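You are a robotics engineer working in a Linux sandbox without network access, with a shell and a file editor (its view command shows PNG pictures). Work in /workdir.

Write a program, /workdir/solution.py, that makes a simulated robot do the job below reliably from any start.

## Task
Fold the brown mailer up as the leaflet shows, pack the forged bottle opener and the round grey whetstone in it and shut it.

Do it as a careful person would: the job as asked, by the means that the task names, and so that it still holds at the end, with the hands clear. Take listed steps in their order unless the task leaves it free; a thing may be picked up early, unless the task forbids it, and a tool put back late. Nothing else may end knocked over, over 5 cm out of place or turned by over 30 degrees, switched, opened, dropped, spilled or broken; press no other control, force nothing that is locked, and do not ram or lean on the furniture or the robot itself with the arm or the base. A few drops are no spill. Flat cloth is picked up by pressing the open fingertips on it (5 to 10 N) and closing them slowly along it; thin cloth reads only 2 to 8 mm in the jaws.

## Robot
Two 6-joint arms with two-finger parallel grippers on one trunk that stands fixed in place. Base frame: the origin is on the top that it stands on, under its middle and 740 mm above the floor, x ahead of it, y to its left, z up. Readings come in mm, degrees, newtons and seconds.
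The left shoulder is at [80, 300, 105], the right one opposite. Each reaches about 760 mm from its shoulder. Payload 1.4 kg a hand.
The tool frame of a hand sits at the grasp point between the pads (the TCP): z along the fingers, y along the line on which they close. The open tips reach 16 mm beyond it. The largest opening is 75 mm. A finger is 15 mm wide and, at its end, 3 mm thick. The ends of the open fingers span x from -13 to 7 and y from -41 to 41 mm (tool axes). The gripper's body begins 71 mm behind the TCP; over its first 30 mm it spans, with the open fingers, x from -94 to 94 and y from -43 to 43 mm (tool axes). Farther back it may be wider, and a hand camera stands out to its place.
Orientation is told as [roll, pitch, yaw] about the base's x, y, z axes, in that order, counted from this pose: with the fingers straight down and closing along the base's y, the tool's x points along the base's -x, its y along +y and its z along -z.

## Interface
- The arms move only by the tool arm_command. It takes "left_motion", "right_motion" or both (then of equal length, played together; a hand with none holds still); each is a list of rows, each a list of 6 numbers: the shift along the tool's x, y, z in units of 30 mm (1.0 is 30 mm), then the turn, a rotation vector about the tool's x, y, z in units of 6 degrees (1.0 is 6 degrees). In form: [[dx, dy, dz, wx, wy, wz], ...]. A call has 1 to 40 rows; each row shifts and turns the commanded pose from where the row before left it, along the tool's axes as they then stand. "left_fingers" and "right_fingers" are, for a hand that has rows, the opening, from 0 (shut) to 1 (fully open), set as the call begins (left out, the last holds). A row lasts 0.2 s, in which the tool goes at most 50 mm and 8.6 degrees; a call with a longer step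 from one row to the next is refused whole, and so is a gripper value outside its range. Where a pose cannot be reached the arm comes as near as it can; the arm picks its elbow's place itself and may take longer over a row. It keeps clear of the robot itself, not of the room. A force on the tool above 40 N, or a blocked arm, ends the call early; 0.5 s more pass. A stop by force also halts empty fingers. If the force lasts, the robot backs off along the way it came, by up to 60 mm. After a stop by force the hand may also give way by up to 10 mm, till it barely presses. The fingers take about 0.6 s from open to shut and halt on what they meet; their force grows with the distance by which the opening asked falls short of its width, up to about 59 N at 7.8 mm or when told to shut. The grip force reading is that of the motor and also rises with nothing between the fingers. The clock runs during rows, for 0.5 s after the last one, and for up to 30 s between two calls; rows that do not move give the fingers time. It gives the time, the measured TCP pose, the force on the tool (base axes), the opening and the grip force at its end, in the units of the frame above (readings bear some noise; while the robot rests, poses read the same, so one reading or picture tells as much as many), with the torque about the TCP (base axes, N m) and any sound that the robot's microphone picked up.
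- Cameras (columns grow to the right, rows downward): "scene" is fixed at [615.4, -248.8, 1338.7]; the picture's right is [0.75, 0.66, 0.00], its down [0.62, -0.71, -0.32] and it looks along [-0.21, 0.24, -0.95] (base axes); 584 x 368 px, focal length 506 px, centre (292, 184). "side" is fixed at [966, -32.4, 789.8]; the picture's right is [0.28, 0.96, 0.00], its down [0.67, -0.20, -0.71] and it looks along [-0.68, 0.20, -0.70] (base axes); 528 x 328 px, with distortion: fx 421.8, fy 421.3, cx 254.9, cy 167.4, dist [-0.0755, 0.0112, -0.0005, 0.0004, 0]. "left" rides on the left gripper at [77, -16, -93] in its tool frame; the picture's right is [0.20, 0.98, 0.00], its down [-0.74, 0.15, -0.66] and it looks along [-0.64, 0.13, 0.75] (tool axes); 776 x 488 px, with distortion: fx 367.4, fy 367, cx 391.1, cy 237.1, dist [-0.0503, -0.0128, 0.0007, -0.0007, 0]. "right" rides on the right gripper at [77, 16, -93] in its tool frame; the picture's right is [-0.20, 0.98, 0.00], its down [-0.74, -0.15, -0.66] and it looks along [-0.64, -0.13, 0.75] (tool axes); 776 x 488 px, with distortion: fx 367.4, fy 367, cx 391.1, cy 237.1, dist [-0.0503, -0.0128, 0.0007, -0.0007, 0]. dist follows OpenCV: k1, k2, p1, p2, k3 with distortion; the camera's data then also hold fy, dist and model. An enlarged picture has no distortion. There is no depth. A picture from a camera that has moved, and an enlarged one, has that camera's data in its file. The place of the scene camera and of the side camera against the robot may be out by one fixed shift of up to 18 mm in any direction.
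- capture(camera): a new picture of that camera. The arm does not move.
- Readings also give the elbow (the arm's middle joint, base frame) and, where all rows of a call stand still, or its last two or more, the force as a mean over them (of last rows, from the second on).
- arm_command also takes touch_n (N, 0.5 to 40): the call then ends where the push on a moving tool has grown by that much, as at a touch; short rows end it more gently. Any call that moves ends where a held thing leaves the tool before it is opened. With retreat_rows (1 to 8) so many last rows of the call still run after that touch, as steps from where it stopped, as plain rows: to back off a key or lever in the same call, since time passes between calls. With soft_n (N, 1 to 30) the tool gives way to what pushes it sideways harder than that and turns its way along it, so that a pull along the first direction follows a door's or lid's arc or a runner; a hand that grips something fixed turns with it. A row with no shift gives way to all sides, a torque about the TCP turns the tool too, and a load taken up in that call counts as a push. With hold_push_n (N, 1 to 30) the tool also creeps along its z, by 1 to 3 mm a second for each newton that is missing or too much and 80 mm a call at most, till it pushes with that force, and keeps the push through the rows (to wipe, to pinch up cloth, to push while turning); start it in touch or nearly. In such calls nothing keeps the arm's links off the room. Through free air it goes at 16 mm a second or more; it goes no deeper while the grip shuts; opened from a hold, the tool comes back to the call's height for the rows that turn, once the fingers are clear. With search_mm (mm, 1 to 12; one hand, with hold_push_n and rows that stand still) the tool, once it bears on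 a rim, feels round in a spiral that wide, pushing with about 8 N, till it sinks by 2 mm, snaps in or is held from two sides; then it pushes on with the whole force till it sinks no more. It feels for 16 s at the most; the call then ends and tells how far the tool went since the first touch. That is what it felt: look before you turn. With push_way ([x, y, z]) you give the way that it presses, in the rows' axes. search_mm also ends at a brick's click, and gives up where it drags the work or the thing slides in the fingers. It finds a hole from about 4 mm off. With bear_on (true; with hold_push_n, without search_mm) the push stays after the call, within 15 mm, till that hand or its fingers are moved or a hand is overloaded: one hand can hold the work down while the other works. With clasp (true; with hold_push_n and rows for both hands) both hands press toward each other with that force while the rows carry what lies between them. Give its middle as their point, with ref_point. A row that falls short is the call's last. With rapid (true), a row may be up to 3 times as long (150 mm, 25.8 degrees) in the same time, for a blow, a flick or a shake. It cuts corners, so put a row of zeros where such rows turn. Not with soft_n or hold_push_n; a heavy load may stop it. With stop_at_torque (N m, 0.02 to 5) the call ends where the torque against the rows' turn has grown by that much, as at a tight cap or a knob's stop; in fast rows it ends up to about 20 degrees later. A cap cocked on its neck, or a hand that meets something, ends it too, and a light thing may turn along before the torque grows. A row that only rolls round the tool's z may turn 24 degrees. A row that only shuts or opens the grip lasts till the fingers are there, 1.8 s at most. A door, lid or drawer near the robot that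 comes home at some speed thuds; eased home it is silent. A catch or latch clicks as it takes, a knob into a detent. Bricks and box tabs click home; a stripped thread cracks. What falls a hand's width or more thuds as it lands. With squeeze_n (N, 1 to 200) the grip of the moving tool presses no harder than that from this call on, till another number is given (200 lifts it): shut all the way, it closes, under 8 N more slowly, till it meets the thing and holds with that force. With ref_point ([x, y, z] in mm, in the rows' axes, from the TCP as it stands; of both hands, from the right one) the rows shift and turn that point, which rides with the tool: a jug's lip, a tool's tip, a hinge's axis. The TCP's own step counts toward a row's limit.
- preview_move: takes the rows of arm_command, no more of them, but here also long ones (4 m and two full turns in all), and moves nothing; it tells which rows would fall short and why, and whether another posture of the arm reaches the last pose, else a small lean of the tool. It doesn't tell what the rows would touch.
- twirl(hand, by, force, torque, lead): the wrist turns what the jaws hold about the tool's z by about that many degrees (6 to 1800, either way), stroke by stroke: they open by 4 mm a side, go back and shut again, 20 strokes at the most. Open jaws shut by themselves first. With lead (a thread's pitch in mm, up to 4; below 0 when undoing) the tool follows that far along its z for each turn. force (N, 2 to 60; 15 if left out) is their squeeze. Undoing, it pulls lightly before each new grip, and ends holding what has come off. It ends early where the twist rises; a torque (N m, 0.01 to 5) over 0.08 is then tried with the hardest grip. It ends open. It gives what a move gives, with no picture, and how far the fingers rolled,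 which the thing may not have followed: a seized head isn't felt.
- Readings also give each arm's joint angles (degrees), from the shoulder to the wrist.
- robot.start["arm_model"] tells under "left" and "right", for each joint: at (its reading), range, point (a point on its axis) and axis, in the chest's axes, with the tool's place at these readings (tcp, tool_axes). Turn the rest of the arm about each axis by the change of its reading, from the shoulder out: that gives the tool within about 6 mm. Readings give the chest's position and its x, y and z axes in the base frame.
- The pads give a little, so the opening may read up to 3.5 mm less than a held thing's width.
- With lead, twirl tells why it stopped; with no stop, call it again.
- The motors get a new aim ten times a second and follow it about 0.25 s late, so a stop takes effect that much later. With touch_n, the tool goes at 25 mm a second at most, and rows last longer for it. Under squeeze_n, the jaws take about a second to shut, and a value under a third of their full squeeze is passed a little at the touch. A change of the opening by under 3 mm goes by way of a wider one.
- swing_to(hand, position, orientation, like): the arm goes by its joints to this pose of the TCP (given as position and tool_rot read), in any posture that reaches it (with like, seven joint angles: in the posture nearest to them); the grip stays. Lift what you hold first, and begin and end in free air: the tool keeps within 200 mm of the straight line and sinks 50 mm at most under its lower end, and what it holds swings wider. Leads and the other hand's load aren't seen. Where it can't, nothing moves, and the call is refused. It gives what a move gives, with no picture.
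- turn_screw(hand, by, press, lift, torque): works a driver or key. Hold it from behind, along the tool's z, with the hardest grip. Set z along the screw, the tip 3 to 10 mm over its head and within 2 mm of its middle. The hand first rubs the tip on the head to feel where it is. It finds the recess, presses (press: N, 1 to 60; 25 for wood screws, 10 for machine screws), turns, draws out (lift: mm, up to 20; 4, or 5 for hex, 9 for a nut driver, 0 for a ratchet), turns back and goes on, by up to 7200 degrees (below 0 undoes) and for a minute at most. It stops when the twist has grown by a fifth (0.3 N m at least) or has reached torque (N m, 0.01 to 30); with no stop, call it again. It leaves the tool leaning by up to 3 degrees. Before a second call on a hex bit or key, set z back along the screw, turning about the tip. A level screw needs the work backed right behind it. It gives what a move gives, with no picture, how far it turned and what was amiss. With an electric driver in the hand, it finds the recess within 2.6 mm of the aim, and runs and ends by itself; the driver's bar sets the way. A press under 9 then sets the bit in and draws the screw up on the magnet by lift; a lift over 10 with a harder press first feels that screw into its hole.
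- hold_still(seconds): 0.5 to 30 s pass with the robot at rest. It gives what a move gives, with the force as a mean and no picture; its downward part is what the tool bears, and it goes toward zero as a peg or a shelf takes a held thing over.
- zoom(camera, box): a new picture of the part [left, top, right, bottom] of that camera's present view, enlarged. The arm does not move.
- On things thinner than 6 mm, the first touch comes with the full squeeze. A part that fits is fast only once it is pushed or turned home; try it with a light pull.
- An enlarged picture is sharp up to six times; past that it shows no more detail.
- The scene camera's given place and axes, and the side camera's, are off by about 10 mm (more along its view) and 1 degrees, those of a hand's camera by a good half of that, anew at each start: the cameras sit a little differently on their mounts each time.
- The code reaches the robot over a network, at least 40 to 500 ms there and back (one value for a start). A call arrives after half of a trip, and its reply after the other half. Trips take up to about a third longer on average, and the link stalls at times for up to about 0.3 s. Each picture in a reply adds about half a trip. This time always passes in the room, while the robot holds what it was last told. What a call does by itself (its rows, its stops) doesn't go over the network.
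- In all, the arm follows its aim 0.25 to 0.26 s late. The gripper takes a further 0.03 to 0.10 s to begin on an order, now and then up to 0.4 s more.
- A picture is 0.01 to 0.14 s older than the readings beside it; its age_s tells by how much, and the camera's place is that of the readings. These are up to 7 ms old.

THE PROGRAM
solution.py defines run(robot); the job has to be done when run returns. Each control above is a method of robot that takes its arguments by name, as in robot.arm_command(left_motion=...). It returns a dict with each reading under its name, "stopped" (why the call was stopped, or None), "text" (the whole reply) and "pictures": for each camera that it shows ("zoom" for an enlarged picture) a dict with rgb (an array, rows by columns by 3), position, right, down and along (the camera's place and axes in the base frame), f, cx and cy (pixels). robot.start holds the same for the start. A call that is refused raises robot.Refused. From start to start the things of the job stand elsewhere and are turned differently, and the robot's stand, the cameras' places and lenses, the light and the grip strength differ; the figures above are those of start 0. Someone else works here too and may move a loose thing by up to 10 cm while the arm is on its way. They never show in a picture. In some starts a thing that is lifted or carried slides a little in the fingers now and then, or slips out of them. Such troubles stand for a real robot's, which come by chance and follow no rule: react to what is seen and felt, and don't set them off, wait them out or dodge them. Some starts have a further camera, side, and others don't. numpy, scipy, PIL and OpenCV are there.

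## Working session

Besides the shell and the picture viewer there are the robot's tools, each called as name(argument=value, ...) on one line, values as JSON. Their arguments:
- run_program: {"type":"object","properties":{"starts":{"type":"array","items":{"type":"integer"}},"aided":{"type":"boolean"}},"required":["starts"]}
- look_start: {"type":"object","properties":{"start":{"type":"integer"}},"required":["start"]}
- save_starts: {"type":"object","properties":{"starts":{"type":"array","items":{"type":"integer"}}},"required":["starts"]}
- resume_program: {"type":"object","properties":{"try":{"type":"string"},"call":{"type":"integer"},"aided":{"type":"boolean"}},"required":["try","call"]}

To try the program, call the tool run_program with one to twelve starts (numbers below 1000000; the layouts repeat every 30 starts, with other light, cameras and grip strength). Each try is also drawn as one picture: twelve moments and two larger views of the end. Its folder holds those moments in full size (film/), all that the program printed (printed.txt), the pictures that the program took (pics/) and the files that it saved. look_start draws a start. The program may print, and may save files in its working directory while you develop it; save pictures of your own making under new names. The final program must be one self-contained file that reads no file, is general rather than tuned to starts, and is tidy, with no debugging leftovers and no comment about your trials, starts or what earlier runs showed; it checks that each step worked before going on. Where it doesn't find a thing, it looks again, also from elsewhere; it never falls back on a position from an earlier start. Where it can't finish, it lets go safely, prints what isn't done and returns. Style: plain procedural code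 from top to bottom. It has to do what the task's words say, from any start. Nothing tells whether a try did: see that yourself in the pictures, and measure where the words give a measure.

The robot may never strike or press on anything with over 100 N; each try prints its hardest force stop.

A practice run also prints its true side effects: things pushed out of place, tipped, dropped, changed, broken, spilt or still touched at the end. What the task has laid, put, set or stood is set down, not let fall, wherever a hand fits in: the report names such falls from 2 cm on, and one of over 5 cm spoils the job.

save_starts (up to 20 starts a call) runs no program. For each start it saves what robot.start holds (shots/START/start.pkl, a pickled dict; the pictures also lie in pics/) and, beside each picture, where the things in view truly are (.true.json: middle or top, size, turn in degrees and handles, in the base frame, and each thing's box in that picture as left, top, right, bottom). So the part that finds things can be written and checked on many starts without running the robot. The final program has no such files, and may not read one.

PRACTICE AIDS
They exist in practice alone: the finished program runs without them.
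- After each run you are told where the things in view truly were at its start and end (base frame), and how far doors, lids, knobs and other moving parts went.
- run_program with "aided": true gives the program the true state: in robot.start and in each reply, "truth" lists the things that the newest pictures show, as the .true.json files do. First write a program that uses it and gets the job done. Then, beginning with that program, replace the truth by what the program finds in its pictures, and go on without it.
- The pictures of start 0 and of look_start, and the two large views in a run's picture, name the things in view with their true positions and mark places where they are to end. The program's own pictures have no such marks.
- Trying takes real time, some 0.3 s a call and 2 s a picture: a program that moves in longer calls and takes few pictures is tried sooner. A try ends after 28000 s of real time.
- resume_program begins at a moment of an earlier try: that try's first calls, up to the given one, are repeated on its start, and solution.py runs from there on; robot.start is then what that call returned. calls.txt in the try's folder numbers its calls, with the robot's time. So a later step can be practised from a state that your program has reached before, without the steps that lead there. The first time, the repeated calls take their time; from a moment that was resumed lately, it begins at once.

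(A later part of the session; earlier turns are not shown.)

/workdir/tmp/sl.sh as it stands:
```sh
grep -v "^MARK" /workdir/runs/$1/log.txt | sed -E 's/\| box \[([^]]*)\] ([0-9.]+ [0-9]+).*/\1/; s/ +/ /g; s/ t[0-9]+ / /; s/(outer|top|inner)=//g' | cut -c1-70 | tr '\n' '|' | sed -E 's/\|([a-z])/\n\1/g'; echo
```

```bash
cd /workdir; wc -l dev/*.py; cat dev/carry.py
```

```text
    12 dev/an.py
   253 dev/arm.py
    28 dev/build.py
   461 dev/carry.py
    34 dev/clear.py
    56 dev/dbg.py
    29 dev/dry.py
    22 dev/e1.py
    16 dev/e10.py
     4 dev/e11.py
     7 dev/e12.py
    15 dev/e13.py
    45 dev/e14.py
    26 dev/e15.py
     6 dev/e16.py
     5 dev/e17.py
    20 dev/e18.py
    11 dev/e19.py
    17 dev/e2.py
     6 dev/e20.py
    22 dev/e21.py
    22 dev/e22.py
    11 dev/e23.py
     4 dev/e24.py
    10 dev/e25.py
    17 dev/e26.py
    15 dev/e27.py
     6 dev/e28.py
    32 dev/e29.py
    17 dev/e3.py
     6 dev/e30.py
     5 dev/e31.py
     2 dev/e32.py
     8 dev/e33.py
     6 dev/e34.py
     6 dev/e35.py
     7 dev/e36.py
     7 dev/e37.py
    15 dev/e38.py
    30 dev/e4.py
    15 dev/e5.py
    13 dev/e6.py
    16 dev/e7.py
    21 dev/e8.py
    17 dev/e9.py
   141 dev/find.py
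   137 dev/fit.py
   100 dev/fit_old.py
   366 dev/fold.py
    43 dev/ft.py
     6 dev/head.py
   248 dev/job.py
    24 dev/kin.py
    98 dev/lib0.py
   109 dev/main.py
   128 dev/model.py
   133 dev/model_old.py
    37 dev/opt.py
   171 dev/pack.py
    12 dev/rep.py
    12 dev/rl.py
   143 dev/see.py
    20 dev/selfc.py
    48 dev/selffit.py
     9 dev/sheet.py
   160 dev/sim.py
    36 dev/tidy.py
    27 dev/util.py
    24 dev/vt.py
     8 dev/where.py
    24 dev/wrap.py
  3667 total


# For each thing: the jaws' opening round it, the widths at which they hold it, and half its length.
JAWS = {OPENER: (40, 11, 25), STONE: (75, 48, 59)}
EXTENT = {OPENER: 67, STONE: 28}


def foot(hand):
    return np.array([60.0, 300 * SIDE[hand]])


def bearing(way):
    return np.degrees(np.arctan2(way[1], way[0]))


def heading_to(degrees):
    return np.array([np.cos(np.radians(degrees)), np.sin(np.radians(degrees))])


def from_box(x, y):
    centre, frame = box_frame()
    return (centre + frame @ [x, y, 0])[:2]


def on_table(stance, up=0.0, push=0.0):
    """The waypoint of a stance: the fingertips' x, y, z in the base frame, the heading toward which the hand leans
    and has its camera, that lean, and its lean aside."""
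    x, y, z, heading, tilt, side = stance
    toward = spin(UP, heading - state["belief"][2]) @ X
    return pose(to_box([x, y, z + up]), spin(toward, side) @ leaning(toward, tilt, toward), push=-push * UP)


def across(hand, start, end):
    """Waypoints from one stance to another that keep clear of the arm's own foot."""
    ends = np.array([start, end], float)
    ends[:, :2] -= foot(hand)
    ends[:, 3] = [wrapped(stance[3] - bearing(-stance[:2])) for stance in ends]
    least, way = np.linalg.norm(ends[:, :2], axis=1).min(), []
    for t in np.linspace(0, 1, 7)[1:]:
        stance = ends[0] + t * (ends[1] - ends[0])
        stance[3] += bearing(-stance[:2])
        stance[:2] = foot(hand) + stance[:2] * max(1, min(least + 150 * min(t, 1 - t), 260) / np.linalg.norm(stance[:2]))
        way.append(on_table(stance))
    return way


def leaflet_room(places):
    """How far places are from the leaflet's stand."""
    x, y, yaw = state["leaflet"]
    local = (places - [x, y]) @ spin(UP, yaw)[:2, :2]
    return np.linalg.norm(np.maximum(np.abs(local - [0, 96]) - [210, 96], 0), axis=-1)


def body_room(hand, waypoint):
    """Roughly how far a hand keeps from the robot's post and feet and from the leaflet."""
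    place, axes = forward(hand, solve(hand, waypoint)[0])
    corners = [[x, y, z] for x, half, z in ((0, 25, 16), (-50, 35, -35), (-94, 43, -80), (104, 25, -105), (-44, 35, -190)) for y in (-half, half)]
    points = place + corners @ axes.T
    post = np.linalg.norm(points[:, :2] - [10, 0], axis=1) - np.where(points[:, 2] < 70, 62, 30)
    feet = [np.linalg.norm(np.maximum(np.abs(points[:, :2] - foot(h)) - [0, 45] * (points[:, 2:] < 50), 0), axis=1) - 75 for h in SIDE]
    return min(post.min(), np.min(feet), leaflet_room(points[:, :2]).min() - 15)


def way_is_clear(hand, waypoints):
    """Asks the robot whether the arm gets through these waypoints without meeting itself."""
    goals = [solve(hand, waypoint) for waypoint in waypoints]
    if min(room for _, _, room in goals) < 1:
        return False
    rows, (p, r), q = [], state["aim"][hand], state["goal"][hand]
    for goal, _, _ in goals:
        count = min(int(np.abs(goal - q).max() / 8) + 1, 40 // len(goals))
        for t in np.arange(1, count + 1) / count:
            p1, r1 = forward(hand, q + t * (goal - q))
            rows.append([float(v) for v in np.r_[r.T @ (p1 - p) / 30, turn_of(r.T @ r1) / 6]])
            p, r = p1, r1
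        q = goal
    return "fall short" not in call("preview_move", **{hand + "_motion": rows})["text"]


def lookouts():
    """Pictures of the table from ever more places; the arms move only when one more is asked for."""
    yield from map(picture, state["shift"])
    swing({hand: [ALOFT] for hand in SIDE}, dict.fromkeys(SIDE, 75))
    for hand in SIDE:
        for turn, roll in ((0, 105), (35, 105), (35, -105), (0, -105)):
            swing({hand: [np.add(ALOFT, [turn, 0, 0, 12, 0, roll])]})
            pictures = [picture(hand)] + [picture("scene")] * (turn > 0 and roll > 0)
            swing({hand: [ALOFT]})
            yield from pictures


def search(name, pictures=()):
    """Looks for a thing all over the table, but not on the leaflet, in the tray or where a closer look has shown that it isn't."""
    best, (*middle, yaw) = (None, 0.5), state["leaflet"]
    leaflet = [[*middle, 0] + spin(UP, yaw) @ [x, *point] for x in (-205, 205) for point in ((5, 0), (110, 230), (185, 0))]
    tray = [[*from_box(x, y), z] for x, y, z in product((-110, 110), (-65, 65), (0, 110))]
    for pic in chain(pictures, lookouts()):
        pic = {**pic, "mask": pic["mask"].copy()}
        for place in state["not at"][name]:
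            (u, v), depth = project(pic, [*place[:2], 8])
            if depth > 100:
                cv2.circle(pic["mask"], (int(u), int(v)), int(40 * pic["f"] / depth), 1, -1)
        for corners in [leaflet] + [tray] * bool(state["locked"]):
            outline, depth = project(pic, corners)
            if depth.min() > 30:
                cv2.fillConvexPoly(pic["mask"], cv2.convexHull(np.clip(outline, -3000, 3000).astype(np.int32)), 1)
        best = max(best, find_thing(name, pic, np.array([300.0, 0]), 720, 4.0), key=lambda match: match[1])
        print("   search", name, best)
        if best[1] > 0.64:
            break
    if best[0] is None:
        raise Stuck("the %s is nowhere to be seen" % name)
    state["things"][name] = best[0]


def grasps(name, hand):
    """Ways to take a thing, the best first: hand, shift along the opener, turn against the thing, lean and lean aside."""
    x, y, yaw = state["things"][name]
    home, rated = bearing(foot(hand) - [x, y]) - yaw, []
    if name == STONE:
        ways = [(0, home + turn, 0) for turn in (0, -25, 25, -50, 50, -80, 80)]
    else:
        ways = product((8, -15, -35), (0, 180), (0, -10, 10, -20, 20, -30, 30))
    for (shift, turn, side), tilt in product(ways, (25, 17, 32, 8, 37, 42, 46, -4)):
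        grasp = hand, shift, turn, tilt, side
        stations = [on_table(stance_for(state["things"][name], grasp), up) for up in (0, 25)]
        room = min(solve(hand, waypoint)[2] for waypoint in stations)
        if room > 2:
            cost = abs(tilt - 25) + 1.5 * abs(side) + abs(shift - 8) / 2 + abs(wrapped(turn - home)) / 20
            rated.append((cost - 2 * min(room, 10) - 1.5 * min(body_room(hand, stations[0]), 30), grasp))
    return [grasp for _, grasp in sorted(rated)]


def effort(name, hand):
    """How ill a hand is suited to take a thing: far from it, with an unknown camera, or after missing."""
    distance = np.linalg.norm(foot(hand) - state["things"][name][:2])
    return distance / 100 + 40 * (hand not in state["calibrated"]) + 20 * state["misses"][hand]


def stance_for(thing, grasp):
    """The stance of a grasp on a thing that lies at (x, y, yaw)."""
    _, shift, turn, tilt, side = grasp
    place = thing[:2] + heading_to(thing[2]) * shift - heading_to(thing[2] + turn) * 4
    return np.r_[place, max(2, tilt - 37), thing[2] + turn, tilt, side]


def overlook(name, hand, stance, share):
    """A stance above another, drawn back by that share of what brings the whole thing into the camera's view."""
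    heading = heading_to(stance[3])
    back = share * (EXTENT[name] - 26 + (state["things"][name][:2] - stance[:2]) @ heading)
    above = np.r_[stance[:2] + back * heading, 50, stance[3], min(stance[4], 17), stance[5]]
    for _ in range(30):
        if solve(hand, on_table(above))[2] > 4:
            return above
        above[:2] += 8 * unit(foot(hand) - above[:2])
    return stance + [0, 0, 23, 0, 0, 0]


def descent(stance, margin=0):
    """The way down to a stance, or one that is that much nearer to the robot's post."""
    stance = np.r_[stance[:2] + margin * unit([10, 0] - stance[:2]), stance[2:]]
    return [on_table(stance, 20), on_table(stance)]


def gate(hand, z=96):
    """The stance beside the folded tray through which a hand comes and goes."""
    s = -SIDE[hand]
    return np.r_[from_box(230 * s, 48), z, state["belief"][2] + 90 - 100 * s, 22, 0]


def aside(s):
    """Where the hand on side s leaves the tray to the other."""
    return pose([255 * s, 15, 125], posed(s, 22, -4, 20))


def close_look(name, hand):
    """Finds a thing under a hand's camera, and tells whether it lies about as expected. If it doesn't show, what
    the fingers hide is filled in from a second picture. A thing that is not found is forgotten."""
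    expected, pic = state["things"].pop(name), picture(hand)
    found, score = find_thing(name, pic, expected[:2], 150, 2.0)
    if score < 0.55:
        grip(hand, 0)
        shut = picture(hand)
        grip(hand, 75)
        pic.update(rgb=np.where(pic["mask"][..., None], shut["rgb"], pic["rgb"]), mask=pic["mask"] & shut["mask"])
        found, score = find_thing(name, pic, expected[:2], 150, 2.0)
    if score < 0.45:
        found, score = find_thing(name, pic, expected[:2], 40, 2.0)
        score *= 1.4
    print("   near", found, score, expected)
    if score < 0.45:
        if from_above(pic, expected, 30, 3, 8)[1].mean() > 0.7:
            state["not at"][name].append(expected)
        else:
            state["misses"][hand] += 1
        return False
    if name == STONE:
        found[2] = expected[2]
    elif score < 0.65 and abs(wrapped(found[2] - expected[2])) > 160:
        found[2] += 180
    state["things"][name] = found
    return np.linalg.norm(found[:2] - expected[:2]) < 55 and abs(wrapped(found[2] - expected[2])) < 25


def pick_up(name, grasp, above):
    """Grips a thing and lifts it a little. Gives the grasp as it came out and the hand's stance, or None."""
    hand, thing = grasp[0], state["things"][name]
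    stance = stance_for(thing, grasp)
    if not way_is_clear(hand, descent(stance, 4)):
        return None
    move(hand, descent(stance)[:1], JAWS[name][0], step=10)
    move(hand, descent(stance)[1:], step=10)
    grip(hand, 0)
    if not JAWS[name][1] < width(hand) < JAWS[name][2]:
        state["misses"][hand] += 1
        grip(hand, JAWS[name][0])
        move(hand, [on_table(stance, 25), on_table(above)])
        return None
    state["carrying"] = name, hand
    late = (from_box(*hand_pose(hand)[0][:2]) - stance[:2]) @ heading_to(thing[2]) * (name == OPENER)
    move(hand, [on_table(stance, 25)], step=10); say("lifted %.0f" % late, hand)
    return (hand, grasp[1] + late, *grasp[2:]), stance + [0, 0, 25, 0, 0, 0]


def take(name, hands, tray):
    """Looks at a thing from near by, grips it and lifts it a little. Gives the grasp and the stance, if it did."""
    for hand in hands:
        if tray:
            travel({hand: [on_table(gate(hand))]})
        grip(hand, 75, rest=0)
        ways = grasps(name, hand)[:25]
        first = 3 * state["misses"][hand] % max(len(ways), 1)
        for grasp, share in product(ways[first:] + ways[:first], (1, 0.5, 0)):
            stance = stance_for(state["things"][name], grasp)
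            above = overlook(name, hand, stance, share)
            way = across(hand, gate(hand), above) if tray else [on_table(above)]
            if way_is_clear(hand, way + descent(stance, 6)):
                break
        else:
            continue
        print("   grasp", name, grasp, share)
        travel({hand: way})
        taken = close_look(name, hand) and pick_up(name, grasp, above)
        if not taken and tray:
            travel({hand: way[-2::-1] + [on_table(gate(hand))]})
        elif not taken:
            swing({hand: [ALOFT]})
        return taken
    raise Stuck("the %s is out of reach" % name)


def set_down(name, hand, stance, up):
    """Lowers the thing in the hand till it rests, lets go and lifts the hand that far."""
    if width(hand) < JAWS[name][1]:
        raise Stuck("the %s slipped out of the fingers" % name)
    move(hand, [on_table(stance, 10), on_table(stance), on_table(stance, 0, 2)], step=5); say("down", hand)
    state["carrying"], state["things"][name][:2] = None, stance[:2]
    move(hand, [on_table(stance, 1)], width(hand) + 9, rest=2)
    move(hand, [on_table(stance, up)], step=15)


def ground_map(pictures):
    """Places on a grid, and how far each is from the table's edge and from whatever stands on the table."""
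    cell, centre = 10.0, np.array([300.0, 0])
    seen = ground = 0
    for pic in pictures:
        colour, valid = from_above(pic, centre, 800, cell, 0)
        light, warmth = ground_of(colour, valid)
        seen = seen + valid.astype(np.float32)
        ground = ground + (valid & (warmth > -0.05) & (warmth < 0.4) & (np.abs(light) < 0.4) & (colour[..., 1] > -0.05)).astype(np.float32)
    share = sum(weight * cv2.GaussianBlur(ground, (0, 0), blur) for weight, blur in ((1, 2), (0.05, 8)))
    share /= sum(weight * cv2.GaussianBlur(seen, (0, 0), blur) for weight, blur in ((1, 2), (0.05, 8))) + 0.002
    steps = np.arange(-800, 801, cell)
    grid = centre + np.stack(np.meshgrid(steps, steps), -1)
    free = share > 0.62
    for place in [[10, 0], *map(foot, SIDE), *state["things"].values(), state["belief"]]:
        free |= np.linalg.norm(grid - place[:2], axis=-1) < 65
    free |= leaflet_room(grid) < 40
    room = cv2.distanceTransform(free.astype(np.uint8), cv2.DIST_L2, 5) * cell
    labels = cv2.connectedComponents((room > 45).astype(np.uint8))[1]
    return grid, room * (labels == labels.flat[np.linalg.norm(grid - state["belief"][:2], axis=-1).argmin()])


def card_room(places):
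    """How far places are from where the flat mailer lies, slides and turns."""
    start, end = state["belief"][:3], spot_for(state["belief"][2])
    rim = EDGES[1][::6] @ spin(UP, start[2])[:2, :2].T
    room = np.linalg.norm(places - TURNING_SPOT, axis=-1) - 250
    for t in np.linspace(0, 1, 6):
        room = np.minimum(room, cKDTree(rim + start[:2] + t * (end - start)[:2]).query(places)[0])
    return room


def in_the_way(name):
    """Whether a thing lies where the mailer passes, or between the arms' feet, where the tray would bar the way to it."""
    x, y, yaw = state["things"][name]
    ends = np.array([x, y]) + np.outer([-1, 0, 1], heading_to(yaw)) * (EXTENT[name] - 28)
    return card_room(ends).min() < -5 or x < 200 and abs(y) < 220


def parking(name, hand, grid, room):
    """Places for a thing that is in the way, the best first, and the room that the best leaves. Where this hand
    has none, they are places at which the other hand can take the thing over."""
    def distance(place):
        return np.linalg.norm(grid - place[:2], axis=-1)

    thing, other = state["things"][name], state["things"][STONE if name == OPENER else OPENER]
    reach = distance(foot(hand))
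    passage = np.min([leaflet_room(thing[:2] + t * (grid - thing[:2])) for t in np.linspace(0.3, 1, 12)], 0)
    room = np.min([room - 70, distance(other) - 110, passage - 90, (reach - 200) / 2, 580 - reach, grid[..., 0] - 100], 0)
    clear = np.min([room, card_room(grid) - EXTENT[name], grid[..., 1] * SIDE[hand] - 80], 0)
    if clear.max() > -15:
        merit = np.minimum(clear, 45) - distance(thing) / 40
    else:
        merit = np.min([room, 520 - distance(foot(hand) * [1, -1]), grid[..., 0] - 160], 0).clip(None, 15) - distance(thing) / 10
    return [grid.reshape(-1, 2)[i] for i in np.argsort(-merit, None)[:40:4]], clear.max()


def park(name):
    """Moves a thing out of the mailer's way."""
    places = {hand: parking(name, hand, *state["ground"]) for hand in SIDE}
    taken = take(name, sorted(SIDE, key=lambda hand: effort(name, hand) - np.clip(places[hand][1], -20, 15)), False)
    if taken:
        grasp, start = taken
        hand = grasp[0]
        for place, turn in ((place, turn) for place in places[hand][0] for turn in (0, 40, -40, 80, -80)):
            thing = np.r_[place, bearing(foot(hand if places[hand][1] > -15 else HAND[SIDE[hand]]) - place) + turn - grasp[2]]
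            end = stance_for(thing, grasp)
            way = across(hand, start, end + [0, 0, 30, 0, 0, 0])
            if min(body_room(hand, waypoint) for waypoint in way[2:]) > 10 and way_is_clear(hand, way + [on_table(end)]):
                print("   park", thing, places[hand][1])
                state["things"][name] = thing
                move(hand, way, step=25)
                break
        else:
            end = start - [0, 0, 25, 0, 0, 0]
        set_down(name, hand, end, 35)
        swing({hand: [ALOFT]})


def survey():
    """Finds the flat mailer, the leaflet and the two things, and maps the table."""
    first = {camera: picture(camera) for camera in state["shift"]}
    rise()
    best = None, 0.15
    for pic in chain(first.values(), lookouts()):
        best = max(best, find_mailer(pic, np.array([300.0, 0]), 520, range(0, 360, 5)), key=lambda match: match[1])
        print("   blank", best)
        if best[1] > 0.55:
            break
    if best[0] is None:
        raise Stuck("the mailer is nowhere to be seen")
    state["belief"][:3] = best[0]
    for hand, _ in best_spots():
        for point in good_spots(hand)[:3]:
            if hand not in state["calibrated"] and elbow_room(hand, point) > (0 if state["calibrated"] else -60):
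                hover({hand: point})
                swing({hand: [ALOFT]})
    pictures = []
    for camera, shift in state["shift"].items():
        now = picture(camera)
        found, score = find_mailer(now, state["belief"][:2], 70, state["belief"][2] + np.arange(-4, 5, 2))
        error = np.r_[state["belief"][:2] - found[:2], 0] if score > 0.3 else np.zeros(3)
        shift += error
        pictures += [{**pic, "position": now["position"] + error} for pic in (now, first[camera])]
    pictures += lookouts()
    found, score = find_leaflet([pic for pic in pictures if "fixed" in pic])
    state["leaflet"] = found if score > 0.38 else np.array([9e3, 0, 0])
    print("   leaflet", found, score, state["shift"])
    if leaflet_room(TURNING_SPOT) < 200:
        raise Stuck("the leaflet stands where the mailer has to be folded")
    for name in JAWS:
        search(name, pictures)
    state["ground"] = ground_map(pictures)


def clear_away(name):
    """Sets a thing aside if it lies where the mailer is to be slid and folded."""
    for _ in range(6):
        if name not in state["things"]:
            search(name)
        if not in_the_way(name):
            return
        park(name)
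    raise Stuck("the %s is still in the way" % name)


def tray_room(hand, stance, opening):
    """How far a hand keeps from the open tray's walls and lid."""
    place, axes = on_table(stance)[:2]
    fingers = [np.linspace(part[:-1], part[1:], 4) for part in (finger_points(opening, side) for side in (-1, 1))]
    body = [[x, y, -71] for x in (-94, -40, 10) for y in (-43, 43)] + [[x, y - 16 * SIDE[hand], -86] for x in (70, 81, 92, 104) for y in (-17, 0, 17)]
    x, y, z = (place + (np.r_[np.reshape(fingers, (-1, 3)), body] - TIP) @ axes.T).T
    walls = np.maximum(np.abs(np.maximum(np.abs(x) - 95, np.abs(y) - 55)) - 5, z - 62)
    q = solve(hand, on_table(stance))[0]
    link = box_frame()[1].T @ about(2, -SIDE[hand] * np.radians(q[0])) @ about(1, np.radians(q[1:4].sum()))
    motor = place - axes @ (TOOL + TIP) - 95 * link[:, 0]
    return min(walls.min(), np.min(53 + 0.06 * z - y), 20 + 0.06 * motor[2] - motor[1])


def stances_in_tray(name, grasp):
    """Ways to lay a thing in the tray, the best first. The opener lies askew along the front wall, the stone behind its tail."""
    hand, shift, turn, tilt, side = grasp
    if name == OPENER:
        state["ring side"] = ring = -SIDE[hand] * (-1 if turn else 1)
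        spots = [(ring * x, y, 90 - ring * (90 - skew)) for x, y, skew in ((8, -14, 11), (8, -11, 13), (8, -7, 16), (8, -6, 11))]
    else:
        spots = [(-state["ring side"] * x, y, -90 - turn) for x, y in ((42, 16), (38, 12), (31, 8))]
    rated = []
    for rank, (x, y, yaw) in enumerate(spots):
        for lean, aside in product((5, 10, 15, 20, 25, 30), (-16, -8, 0, 8, 16)):
            stance = stance_for(np.r_[from_box(x, y), state["belief"][2] + yaw], (hand, shift, turn, lean, aside))
            stance[2] = CARD + max(2, tilt - 37) + np.radians(abs(lean - tilt)) * (EXTENT[name] - 10) * 0.7
            if min(solve(hand, on_table(stance, up))[2] for up in (0, 96 - stance[2])) > 2:
                room = tray_room(hand, stance, width(hand) + 9)
                rated.append((4 * rank + abs(lean - tilt) + abs(aside - side) - 4 * min(room, 5), room, *stance))
    print("   tray", np.array(sorted(rated)[:2]))
    return [np.array(row[2:]) for row in sorted(rated)]


def carry_in(name, grasp, start):
    """Carries a thing low over the table, lifts it over the side wall and lays it in the tray."""
    hand, s = grasp[0], -SIDE[grasp[0]]
    low = np.r_[gate(hand, start[2] + 5)[:4], min(grasp[3], 30), 0]
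    move(hand, across(hand, start, low) + [on_table(gate(hand))], step=25); say("gate", hand)
    doubt(3, 1.5)
    look(hand, {"back": 3, "front": 3})
    for end in stances_in_tray(name, grasp)[:12]:
        height = 96 + 1.5 * max(abs(lean - grasp[3]) for lean in (end[4], gate(hand)[4])) * EXTENT[name] / 67
        over = np.r_[end[:2] - 14 * box_frame()[1][:2, 1] * (name == STONE), height, end[3:]]
        side = np.r_[from_box(130 * s, -18), height, over[3] + wrapped(gate(hand)[3] - over[3]) / 4, over[4:]]
        way = [on_table(stance) for stance in (gate(hand, height), side, over)]
        if way_is_clear(hand, way + [on_table(end)]):
            break
    else:
        raise Stuck("the %s cannot be brought into the tray" % name)
    move(hand, way, step=18); say("over", hand); shot("over")
    end[:2] += np.clip(over[:2] - from_box(*hand_pose(hand)[0][:2]), -10, 10) * 0.7
    move(hand, [on_table(end, 45)], step=15); say("in", hand)
    set_down(name, hand, end, 45); shot("down")
    move(hand, way[::-1], step=25)
    travel({hand: [aside(s)]})
    before = state["belief"][:2].copy()
    doubt(3, 1.5)
    see(hand, {"back": 3, "lid": 3})
    if np.linalg.norm(state["belief"][:2] - before) > 20:
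        raise Stuck("the tray was pushed aside")


def pack(name):
    travel({HAND[s]: [aside(s)] for s in HAND})
    for _ in range(6):
        if name not in state["things"]:
            search(name)
        place = state["things"][name][:2]
        if np.all(np.abs(to_box([*place, 0])[:2]) < [80, 45]):
            return
        taken = take(name, ["left" if place[1] > 0 else "right"], True)
        if taken:
            carry_in(name, *taken)
    raise Stuck("the %s could not be picked up" % name)
```

```bash
cd /workdir; cat dev/pack.py; cat dev/main.py
```

```text
def beside(s):
    """Where the hand on side s sees the whole open mailer."""
    return pose([185 * s, -15, 150], posed(s, 38, -8, 55))


def steady(s):
    """The hand on side s presses two fingertips on its side wall."""
    hold(s, [94 * s, -24, 65], posed(s, 54, 0, 0), 14, up=45, opening=32)


def crease_tuck(s):
    """Pinches the tuck and bends it forward, then sweeps it on toward the lid with a fingertip."""
    hand = HAND[s]

    def held(folds, away=0.0):
        place, panel = on_panel("tuck", folds, 45 * s, 233, -CARD / 2)
        axes = pointing(panel @ [-s, -1, 0], panel @ [s, -1, 0])
        return pose(place - away * axes[:, 2], axes)

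    def behind(angle, off, back, lid, push):
        place, panel = on_panel("tuck", {"lid": lid, "tuck": angle}, 35 * s, 255, off)
        return pose(place, posed(s, 37, back, 17), push=push * panel[:, 2])

    steady(-s)
    move(hand, [pose([170 * s, -10, 170], posed(s, 45, -15, 20)), pose([125 * s, 5, 215], posed(s, 48, -15, 10))], 34, step=25, turn=8)
    doubt(2, 1)
    see(hand, {"back": 3, "lid": 3, "tuck": 3}); say("over", hand)
    move(hand, [held({}, 62), held({})], step=12); say("astride", hand); shot("astride", (500, -200, 300), (0, 0, 120))
    grip(hand, 0, 25)
    state["folds"]["back"] = 91
    move(hand, [held({"lid": 6, "tuck": a}) for a in np.linspace(fold("tuck"), 80, 6)], turn=5, rest=12); say("bent", hand); shot("bent", (500, -200, 300), (0, 0, 120))
    move(hand, [held({"lid": 3, "tuck": a}) for a in (60, 42)])
    grip(hand, 24)
    move(hand, [held({"lid": 3, "tuck": 42}, 65)], step=15)
    state["folds"].update(tuck=42, lid=0, back=88)
    move(hand, [behind(40, 45, 0, 3, 0)], 0)
    look(hand, {"back": 3, "lid": 4, "tuck": 8}); say("above", hand); shot("above", (500, -200, 300), (0, 0, 120))
    state["folds"]["back"] = 91
    for row in ((40, 14, 0, 3, 0), (40, 3, 0, 3, 0.5), (55, 3, -2, 12, 1.5), (70, 3, -5, 17, 2.5), (85, 3, -11, 16, 3), (100, 3, -18, 12, 3.5), (115, 3, -22, 6, 3.5), (128, 3, -25, 0, 3.5)):
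        move(hand, [behind(*row)], step=8); say("swept %d" % row[0], hand)
    call("hold_still", seconds=5); say("dwelt", hand); shot("dwelt", (500, -200, 300), (0, 0, 120))
    place, axes = hand_pose(hand)
    move(hand, [pose(place - 60 * axes[:, 2], axes), pose([125 * s, -10, 205], posed(s, 45, -10, 20))], step=12)
    state["folds"].update(tuck=68, back=90); say("off", hand)
    withdraw(-s, [-20 * s, 0, 25], beside(-s), end=False)
    doubt(3, 1.5)
    confirm(HAND[-s], "tuck", 58, {"back": 3, "lid": 4}); say("tuck", hand)


def crease_wings():
    """Each hand pinches a wing of the lid. In turn, one holds the lid while the other bends its wing past square."""
    def held(s, angle, away=0.0, up=3.0):
        name = "wing" + TAG[s]
        place, panel = on_panel(name, {name: angle}, 120 * s, 173, -CARD / 2)
        axes = pointing(panel @ [-0.65 * s, -1, 0], panel @ X * s)
        return pose(place - away * axes[:, 2] + up * UP, axes)

    both({HAND[s]: [pose([190 * s, -5, 150], posed(s, 32, -8, 50))] for s in HAND}, step=25, turn=8, fingers=dict.fromkeys(SIDE, 40))
    doubt(3, 1.5)
    for s in HAND:
        see(HAND[s], {"back": 3, "lid": 4, "wing" + TAG[s]: 4})
    rest = {s: fold("wing" + TAG[s]) for s in HAND}
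    both({HAND[s]: [held(s, rest[s], 55), held(s, rest[s], up=0)] for s in HAND}, step=14); say("astride", *SIDE); shot("astride", (500, -200, 300), (0, 0, 120))
    both(dict.fromkeys(SIDE, []), fingers=dict.fromkeys(SIDE, 0), rest=2, squeeze_n=30); say("gripped", *SIDE)
    both({HAND[s]: [held(s, rest[s])] for s in HAND})
    for s in HAND:
        move(HAND[s], [held(s, a) for a in np.linspace(rest[s], 104, 8)], turn=6, rest=15); say("bent", *SIDE); shot("bent", (500, -200, 300), (0, 0, 120))
        move(HAND[s], [held(s, a) for a in (90, 70, 50, 40)])
    both({HAND[s]: [held(s, 50)] for s in HAND}, fingers=dict.fromkeys(SIDE, 26), rest=2, squeeze_n=200)
    both({HAND[s]: [held(s, 50, 50), pose([180 * s, -15, 150], posed(s, 38, -8, 55))] for s in HAND}, step=18)
    state["folds"].update({"wing+": 46, "wing-": 46})
    doubt(3, 1.5)
    for s in HAND:
        confirm(HAND[s], "wing" + TAG[s], 28, {"back": 3, "lid": 4})
    say("wings")


def fold_wing(s):
    """Sweeps a creased wing nearly flat onto the lid, so that it stays square to it."""
    hand, name = HAND[s], "wing" + TAG[s]
    stance = [(55, 2, 48, 125, 6), (52, -16, 38, 125, 5), (45, -38, 18, 125, -1), (42, -48, 10, 125, -4), (42, -55, 5, 125, -6)]

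    def behind(angle, off=3.0, push=0.0, shift=(0, 0, 0)):
        *lean, at, lid = [np.interp(angle, (40, 80, 120, 145, 165), values) for values in zip(*stance)]
        place, panel = on_panel(name, {name: angle, "lid": lid}, s * at, 170, off)
        return pose(place + np.array(shift) * [s, 1, 1], posed(s, *lean), push=push * panel[:, 2])

    grasp_wall(-s, 88)
    move(HAND[-s], [on_wall(-s, press=12)])
    move(hand, [beside(s)], 0, step=25, turn=8)
    see(hand, {"back": 2, "lid": 4, name: 4}); say("beside", hand)
    first = min(fold(name) - 10, 55)
    move(hand, [behind(first, 12, 0, (30, 0, 8)), behind(first, 12)], step=15); say("behind", hand)
    for a in (first, 65, 80, 100, 120, 135, 150, 162):
        move(hand, [behind(a, 3, 1 + a / 160)], step=10)
    call("hold_still", seconds=8); say("dwelt", hand)
    move(hand, [behind(a, 4) for a in (150, 125, 100)] + [behind(80, 10), behind(75, 14, 0, (30, -5, 0))], step=14)
    move(hand, [beside(s)], step=25, turn=8)
    state["folds"][name] = 90
    confirm(hand, name, 75, {"lid": 6}); say("wing", hand)
    let_go_wall(-s)
    move(HAND[-s], [beside(-s)], step=25, turn=8)


def astride(s, lid, tuck, force=0.0, up=0.0):
    """The hand on side s with one fingertip on the lid and one on the tuck, close to their crease."""
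    folds = {"lid": lid, "tuck": tuck}
    rear, front = on_panel("lid", folds, 0, 201.3)[0], on_panel("tuck", folds, 0, 227.3)[0]
    lean = np.clip(np.degrees(np.arctan2(*(rear - front)[:0:-1])), -8, 20)
    axes, opening = spin(X, lean) @ posed(s, 28, 0, 0), np.linalg.norm(rear - front)
    return pose(front + up * UP, axes, TIP - Y * np.sign(axes[1, 1]) * opening / 2, -force * UP)


def on_lid(s, angle, lean, opening, force=2.2, up=0.0, pinch=0.0):
    """The hand on side s with its rear fingertip on the lid."""
    axes, place = spin(X, lean) @ posed(s, 30, 0, 0), on_panel("lid", {"lid": angle}, 0, 181.3)[0]
    return pose(place + up * UP, axes, TIP + Y * np.sign(axes[1, 1]) * opening / 2, pinch * Y - force * UP)


def tuck_in(s):
    """Presses the lid down by its crease and pinches the tuck in behind the front wall, while the other hand backs the tray."""
    hand, helper = HAND[s], HAND[-s]

    def backing(force=0.0, off=0.0):
        return pose([5 * s, 59 + off, 42], posed(-s, 50, 8, 12), push=-force * Y)

    lid, tuck = fold("lid"), fold("tuck"); say("over", hand)
    move(hand, [astride(s, lid, tuck, 0, up) for up in (25, 6)], step=12); shot("astride", (500, -200, 300), (0, 0, 100))
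    state["folds"]["back"] = 90
    for angle in np.linspace(lid, 50, 6):
        move(hand, [astride(s, angle, tuck + 8, 2.5)], step=6)
    way = [pose([-190 * s, 70, 110], posed(-s, 45, 0, 25)), pose([-90 * s, 85, 60], backing()[1]), backing(0, 14)]; say("half", hand)
    move(helper, way, 0, step=25, turn=8)
    move(helper, [backing()], step=5); say("backed", helper)
    move(hand, [on_lid(s, 50, -6, 72, up=8)], 72, rest=1)
    move(hand, [on_lid(s, 50, -6, 72)], step=5); say("wide", hand); shot("wide", (500, -200, 300), (0, 0, 100))
    for t in (0.3, 0.5, 0.7, 0.85, 1):
        ways = {hand: [on_lid(s, 50, 26 * t - 6, 72 - 42 * t, pinch=1.5 * t)], helper: [backing(1.5 * t)]}
        both(ways, fingers={hand: 72 - 42 * t}, rest=1, squeeze_n=15); say("pinch", hand)
    for angle, lean, force in ((58, 20, 2.8), (65, 20, 3.4), (71, 18, 4), (76, 13, 4)):
        move(hand, [on_lid(s, angle, lean, 30, force, pinch=1.5)], step=5); say("lid %d" % angle, hand)
    for angle, lean, opening, pinch in ((77, 10, 37, 1), (78, 7, 44, 0.5), (79, 6, 52, 0), (80, 6, 61, 0), (80, 8, 70, 0)):
        ways = {hand: [on_lid(s, angle, lean, opening, 4, pinch=pinch)], helper: [backing(pinch)]}
        both(ways, fingers={hand: opening}, rest=1); say("opened", hand)
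    move(helper, way[::-1] + [beside(-s)], step=25, turn=8)


def shut_lid(s):
    """Brings the tuck in behind the front wall, pushes the lid home and sees from both sides that it stays shut."""
    hand = HAND[s]
    both({hand: [pose([90 * s, 10, 205], posed(s, 36, -5, 0))], HAND[-s]: [beside(-s)]}, step=25, turn=8, fingers={hand: 22})
    doubt(3, 1.5)
    see(HAND[-s], {"back": 3, "lid": 4, "tuck": 6})
    if fold("lid") < 68:
        see(hand, {"back": 3, "lid": 4, "tuck": 6})
        tuck_in(s)
    else:
        move(hand, [on_lid(s, fold("lid"), 12, 70, 0, up) for up in (40, 6)], 70, step=12)
    for angle, force in ((85, 4), (90, 4), (90, 8)):
        move(hand, [on_lid(s, angle, 12, 70, force)], step=5); say("lid %d %d" % (angle, force), hand)
    state["folds"].update(lid=90, tuck=90)
    call("hold_still", seconds=10); shot("shut", (500, -200, 300), (0, 0, 100))
    withdraw(s, [10 * s, 0, 60], beside(s))
    both({HAND[-s]: [porch(-s)], hand: []}, step=25, turn=8, fingers=dict.fromkeys(SIDE, 0))
    call("hold_still", seconds=10)
    doubt(4, 2)
    angles = [fold("lid") for watcher in SIDE if look(watcher, {"lid": UNSURE}, share=0.55)]; say("free", hand)
    if not angles or np.mean(angles) < 85:
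        raise Stuck("the lid does not look shut")


def centre_tray():
    grasp_wall(-1, 88)
    let_go_wall(-1)
    move("left", [porch(-1)], step=25, turn=8)


def let_go():
    """Sets down what is carried, opens the fingers, draws the hands back along them and raises the arms."""
    if state["carrying"]:
        (name, hand), state["carrying"] = state["carrying"], None
        place, axes = hand_pose(hand)
        state["things"][name][:2] = from_box(*place[:2])
        if width(hand) > JAWS[name][1]:
            with suppress(Stuck):
                move(hand, [pose([*place[:2], 0], axes)], step=5, touch_n=10)
    for s, hand in HAND.items():
        place, axes = hand_pose(hand)
        with suppress(Stuck):
            move(hand, [pose(place, axes)])
        with suppress(Stuck):
            grip(hand, width(hand) + 14)
            if place[2] < 230:
                move(hand, [pose(place - 60 * axes[:, 2] + up * UP, axes) for up in (0, 25)], step=15)
        with suppress(Stuck):
            if fold("back") > 30 and np.linalg.norm(place[:2]) < 230:
                move(hand, [aside(s)], step=25, turn=8)
    swing({hand: [ALOFT] for hand in SIDE}, dict.fromkeys(SIDE, 40))


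def spring_back():
    """Walls that are not locked open again once they are let go."""
    limits = {} if state["locked"] else {"front": 74, "back": 72}
    for s in HAND.keys() - state["locked"]:
        limits.update({name + TAG[s]: most for name, most in (("outer", 52), ("top", 48), ("front ear", 82), ("back ear", 82))})
    state["folds"].update({name: most for name, most in limits.items() if fold(name) > most})


def find_again(unsure):
    """Finds the mailer anew from above, and with the hands' cameras how these panels stand."""
    for camera in state["shift"]:
        found, score = find_mailer(picture(camera), state["belief"][:2], 180, state["belief"][2] + np.arange(-42, 43, 3))
        print("   again", camera, found, score)
        if score > 0.25:
            state["belief"][:3] = found
            break
    doubt(10, 4)
    if state["folds"]:
        view = beside if len(state["locked"]) == 2 and fold("lid") < 30 else porch
        travel({HAND[s]: [aside(s), view(s)] for s in HAND})
        loose = {"front": 9, "back": 9, **dict.fromkeys(unsure, UNSURE)}
        if not any([look(hand, loose, WIDE) for hand in SIDE]):
            raise Stuck("the mailer does not look as it should")


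def attempt(step, arguments, unsure):
    """Does a step. Where it goes wrong, frees the hands, takes a new look and tries again;
    but where the room blocks an arm, it only lets go."""
    for again in range(4):
        try:
            if again:
                find_again(unsure)
            step(*arguments)
            return True
        except Stuck as trouble:
            print("Trouble: %s." % trouble); say("RETRY")
            if "blocked" in str(trouble) and not state["carrying"]:
                with suppress(Stuck):
                    play(dict.fromkeys(SIDE, []), dict.fromkeys(SIDE, 40), 2)
                break
            with suppress(Stuck):
                let_go()
            spring_back()
    return False


# What is done, by which function with which arguments, and the panels that it folds.
STEPS = [
    ("find the things", survey, [], []),
    ("set the bottle opener aside", clear_away, [OPENER], []),
    ("set the whetstone aside", clear_away, [STONE], []),
    ("slide the mailer into place", place_mailer, [], []),
    ("lift the front wall", prise, [], ["front"]),
    ("raise the front and back walls", raise_walls, [], ["back", "front"]),
    ("turn the right ears in", fold_ears, [1], ["front ear+", "back ear+"]),
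    ("turn the left ears in", fold_ears, [-1], ["front ear-", "back ear-"]),
    ("lock the right side wall", close_side, [1], ["outer+", "top+", "inner+"]),
    ("lock the left side wall", close_side, [-1], ["outer-", "top-", "inner-"]),
    ("set the tray straight", centre_tray, [], []),
    ("pack the bottle opener", pack, [OPENER], []),
    ("pack the whetstone", pack, [STONE], []),
    ("crease the lid's wings", crease_wings, [], ["wing+", "wing-"]),
    ("fold the right wing in", fold_wing, [1], ["wing+"]),
    ("fold the left wing in", fold_wing, [-1], ["wing-"]),
    ("fold the tuck", crease_tuck, [1], ["tuck"]),
    ("shut the lid", shut_lid, [1], ["lid", "tuck"]),
]


def run(robot):
    begin(robot)
    for i, (_, *step) in enumerate(STEPS):
        if not attempt(*step):
            print("Not done: %s." % "; ".join(text for text, *_ in STEPS[i:]))
            return
    with suppress(Stuck):
        travel({HAND[s]: [aside(s)] for s in HAND})
    print("The mailer is folded, packed and shut.")
```

```bash
cd /workdir; ls runs | grep 078; for s in 182 196 170; do echo == $s; bash tmp/sl.sh runs/078_start$s | cut -c1-200 | head -50; done
```

```text
078_start170
078_start171
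078_start172
078_start173
078_start174
078_start177
078_start180
078_start182
078_start184
078_start192
078_start194
078_start196
== 182

== 196

== 170
grep: /workdir/runs/runs/078_start182/log.txt: No such file or directory
grep: /workdir/runs/runs/078_start196/log.txt: No such file or directory
grep: /workdir/runs/runs/078_start170/log.txt: No such file or directory
```

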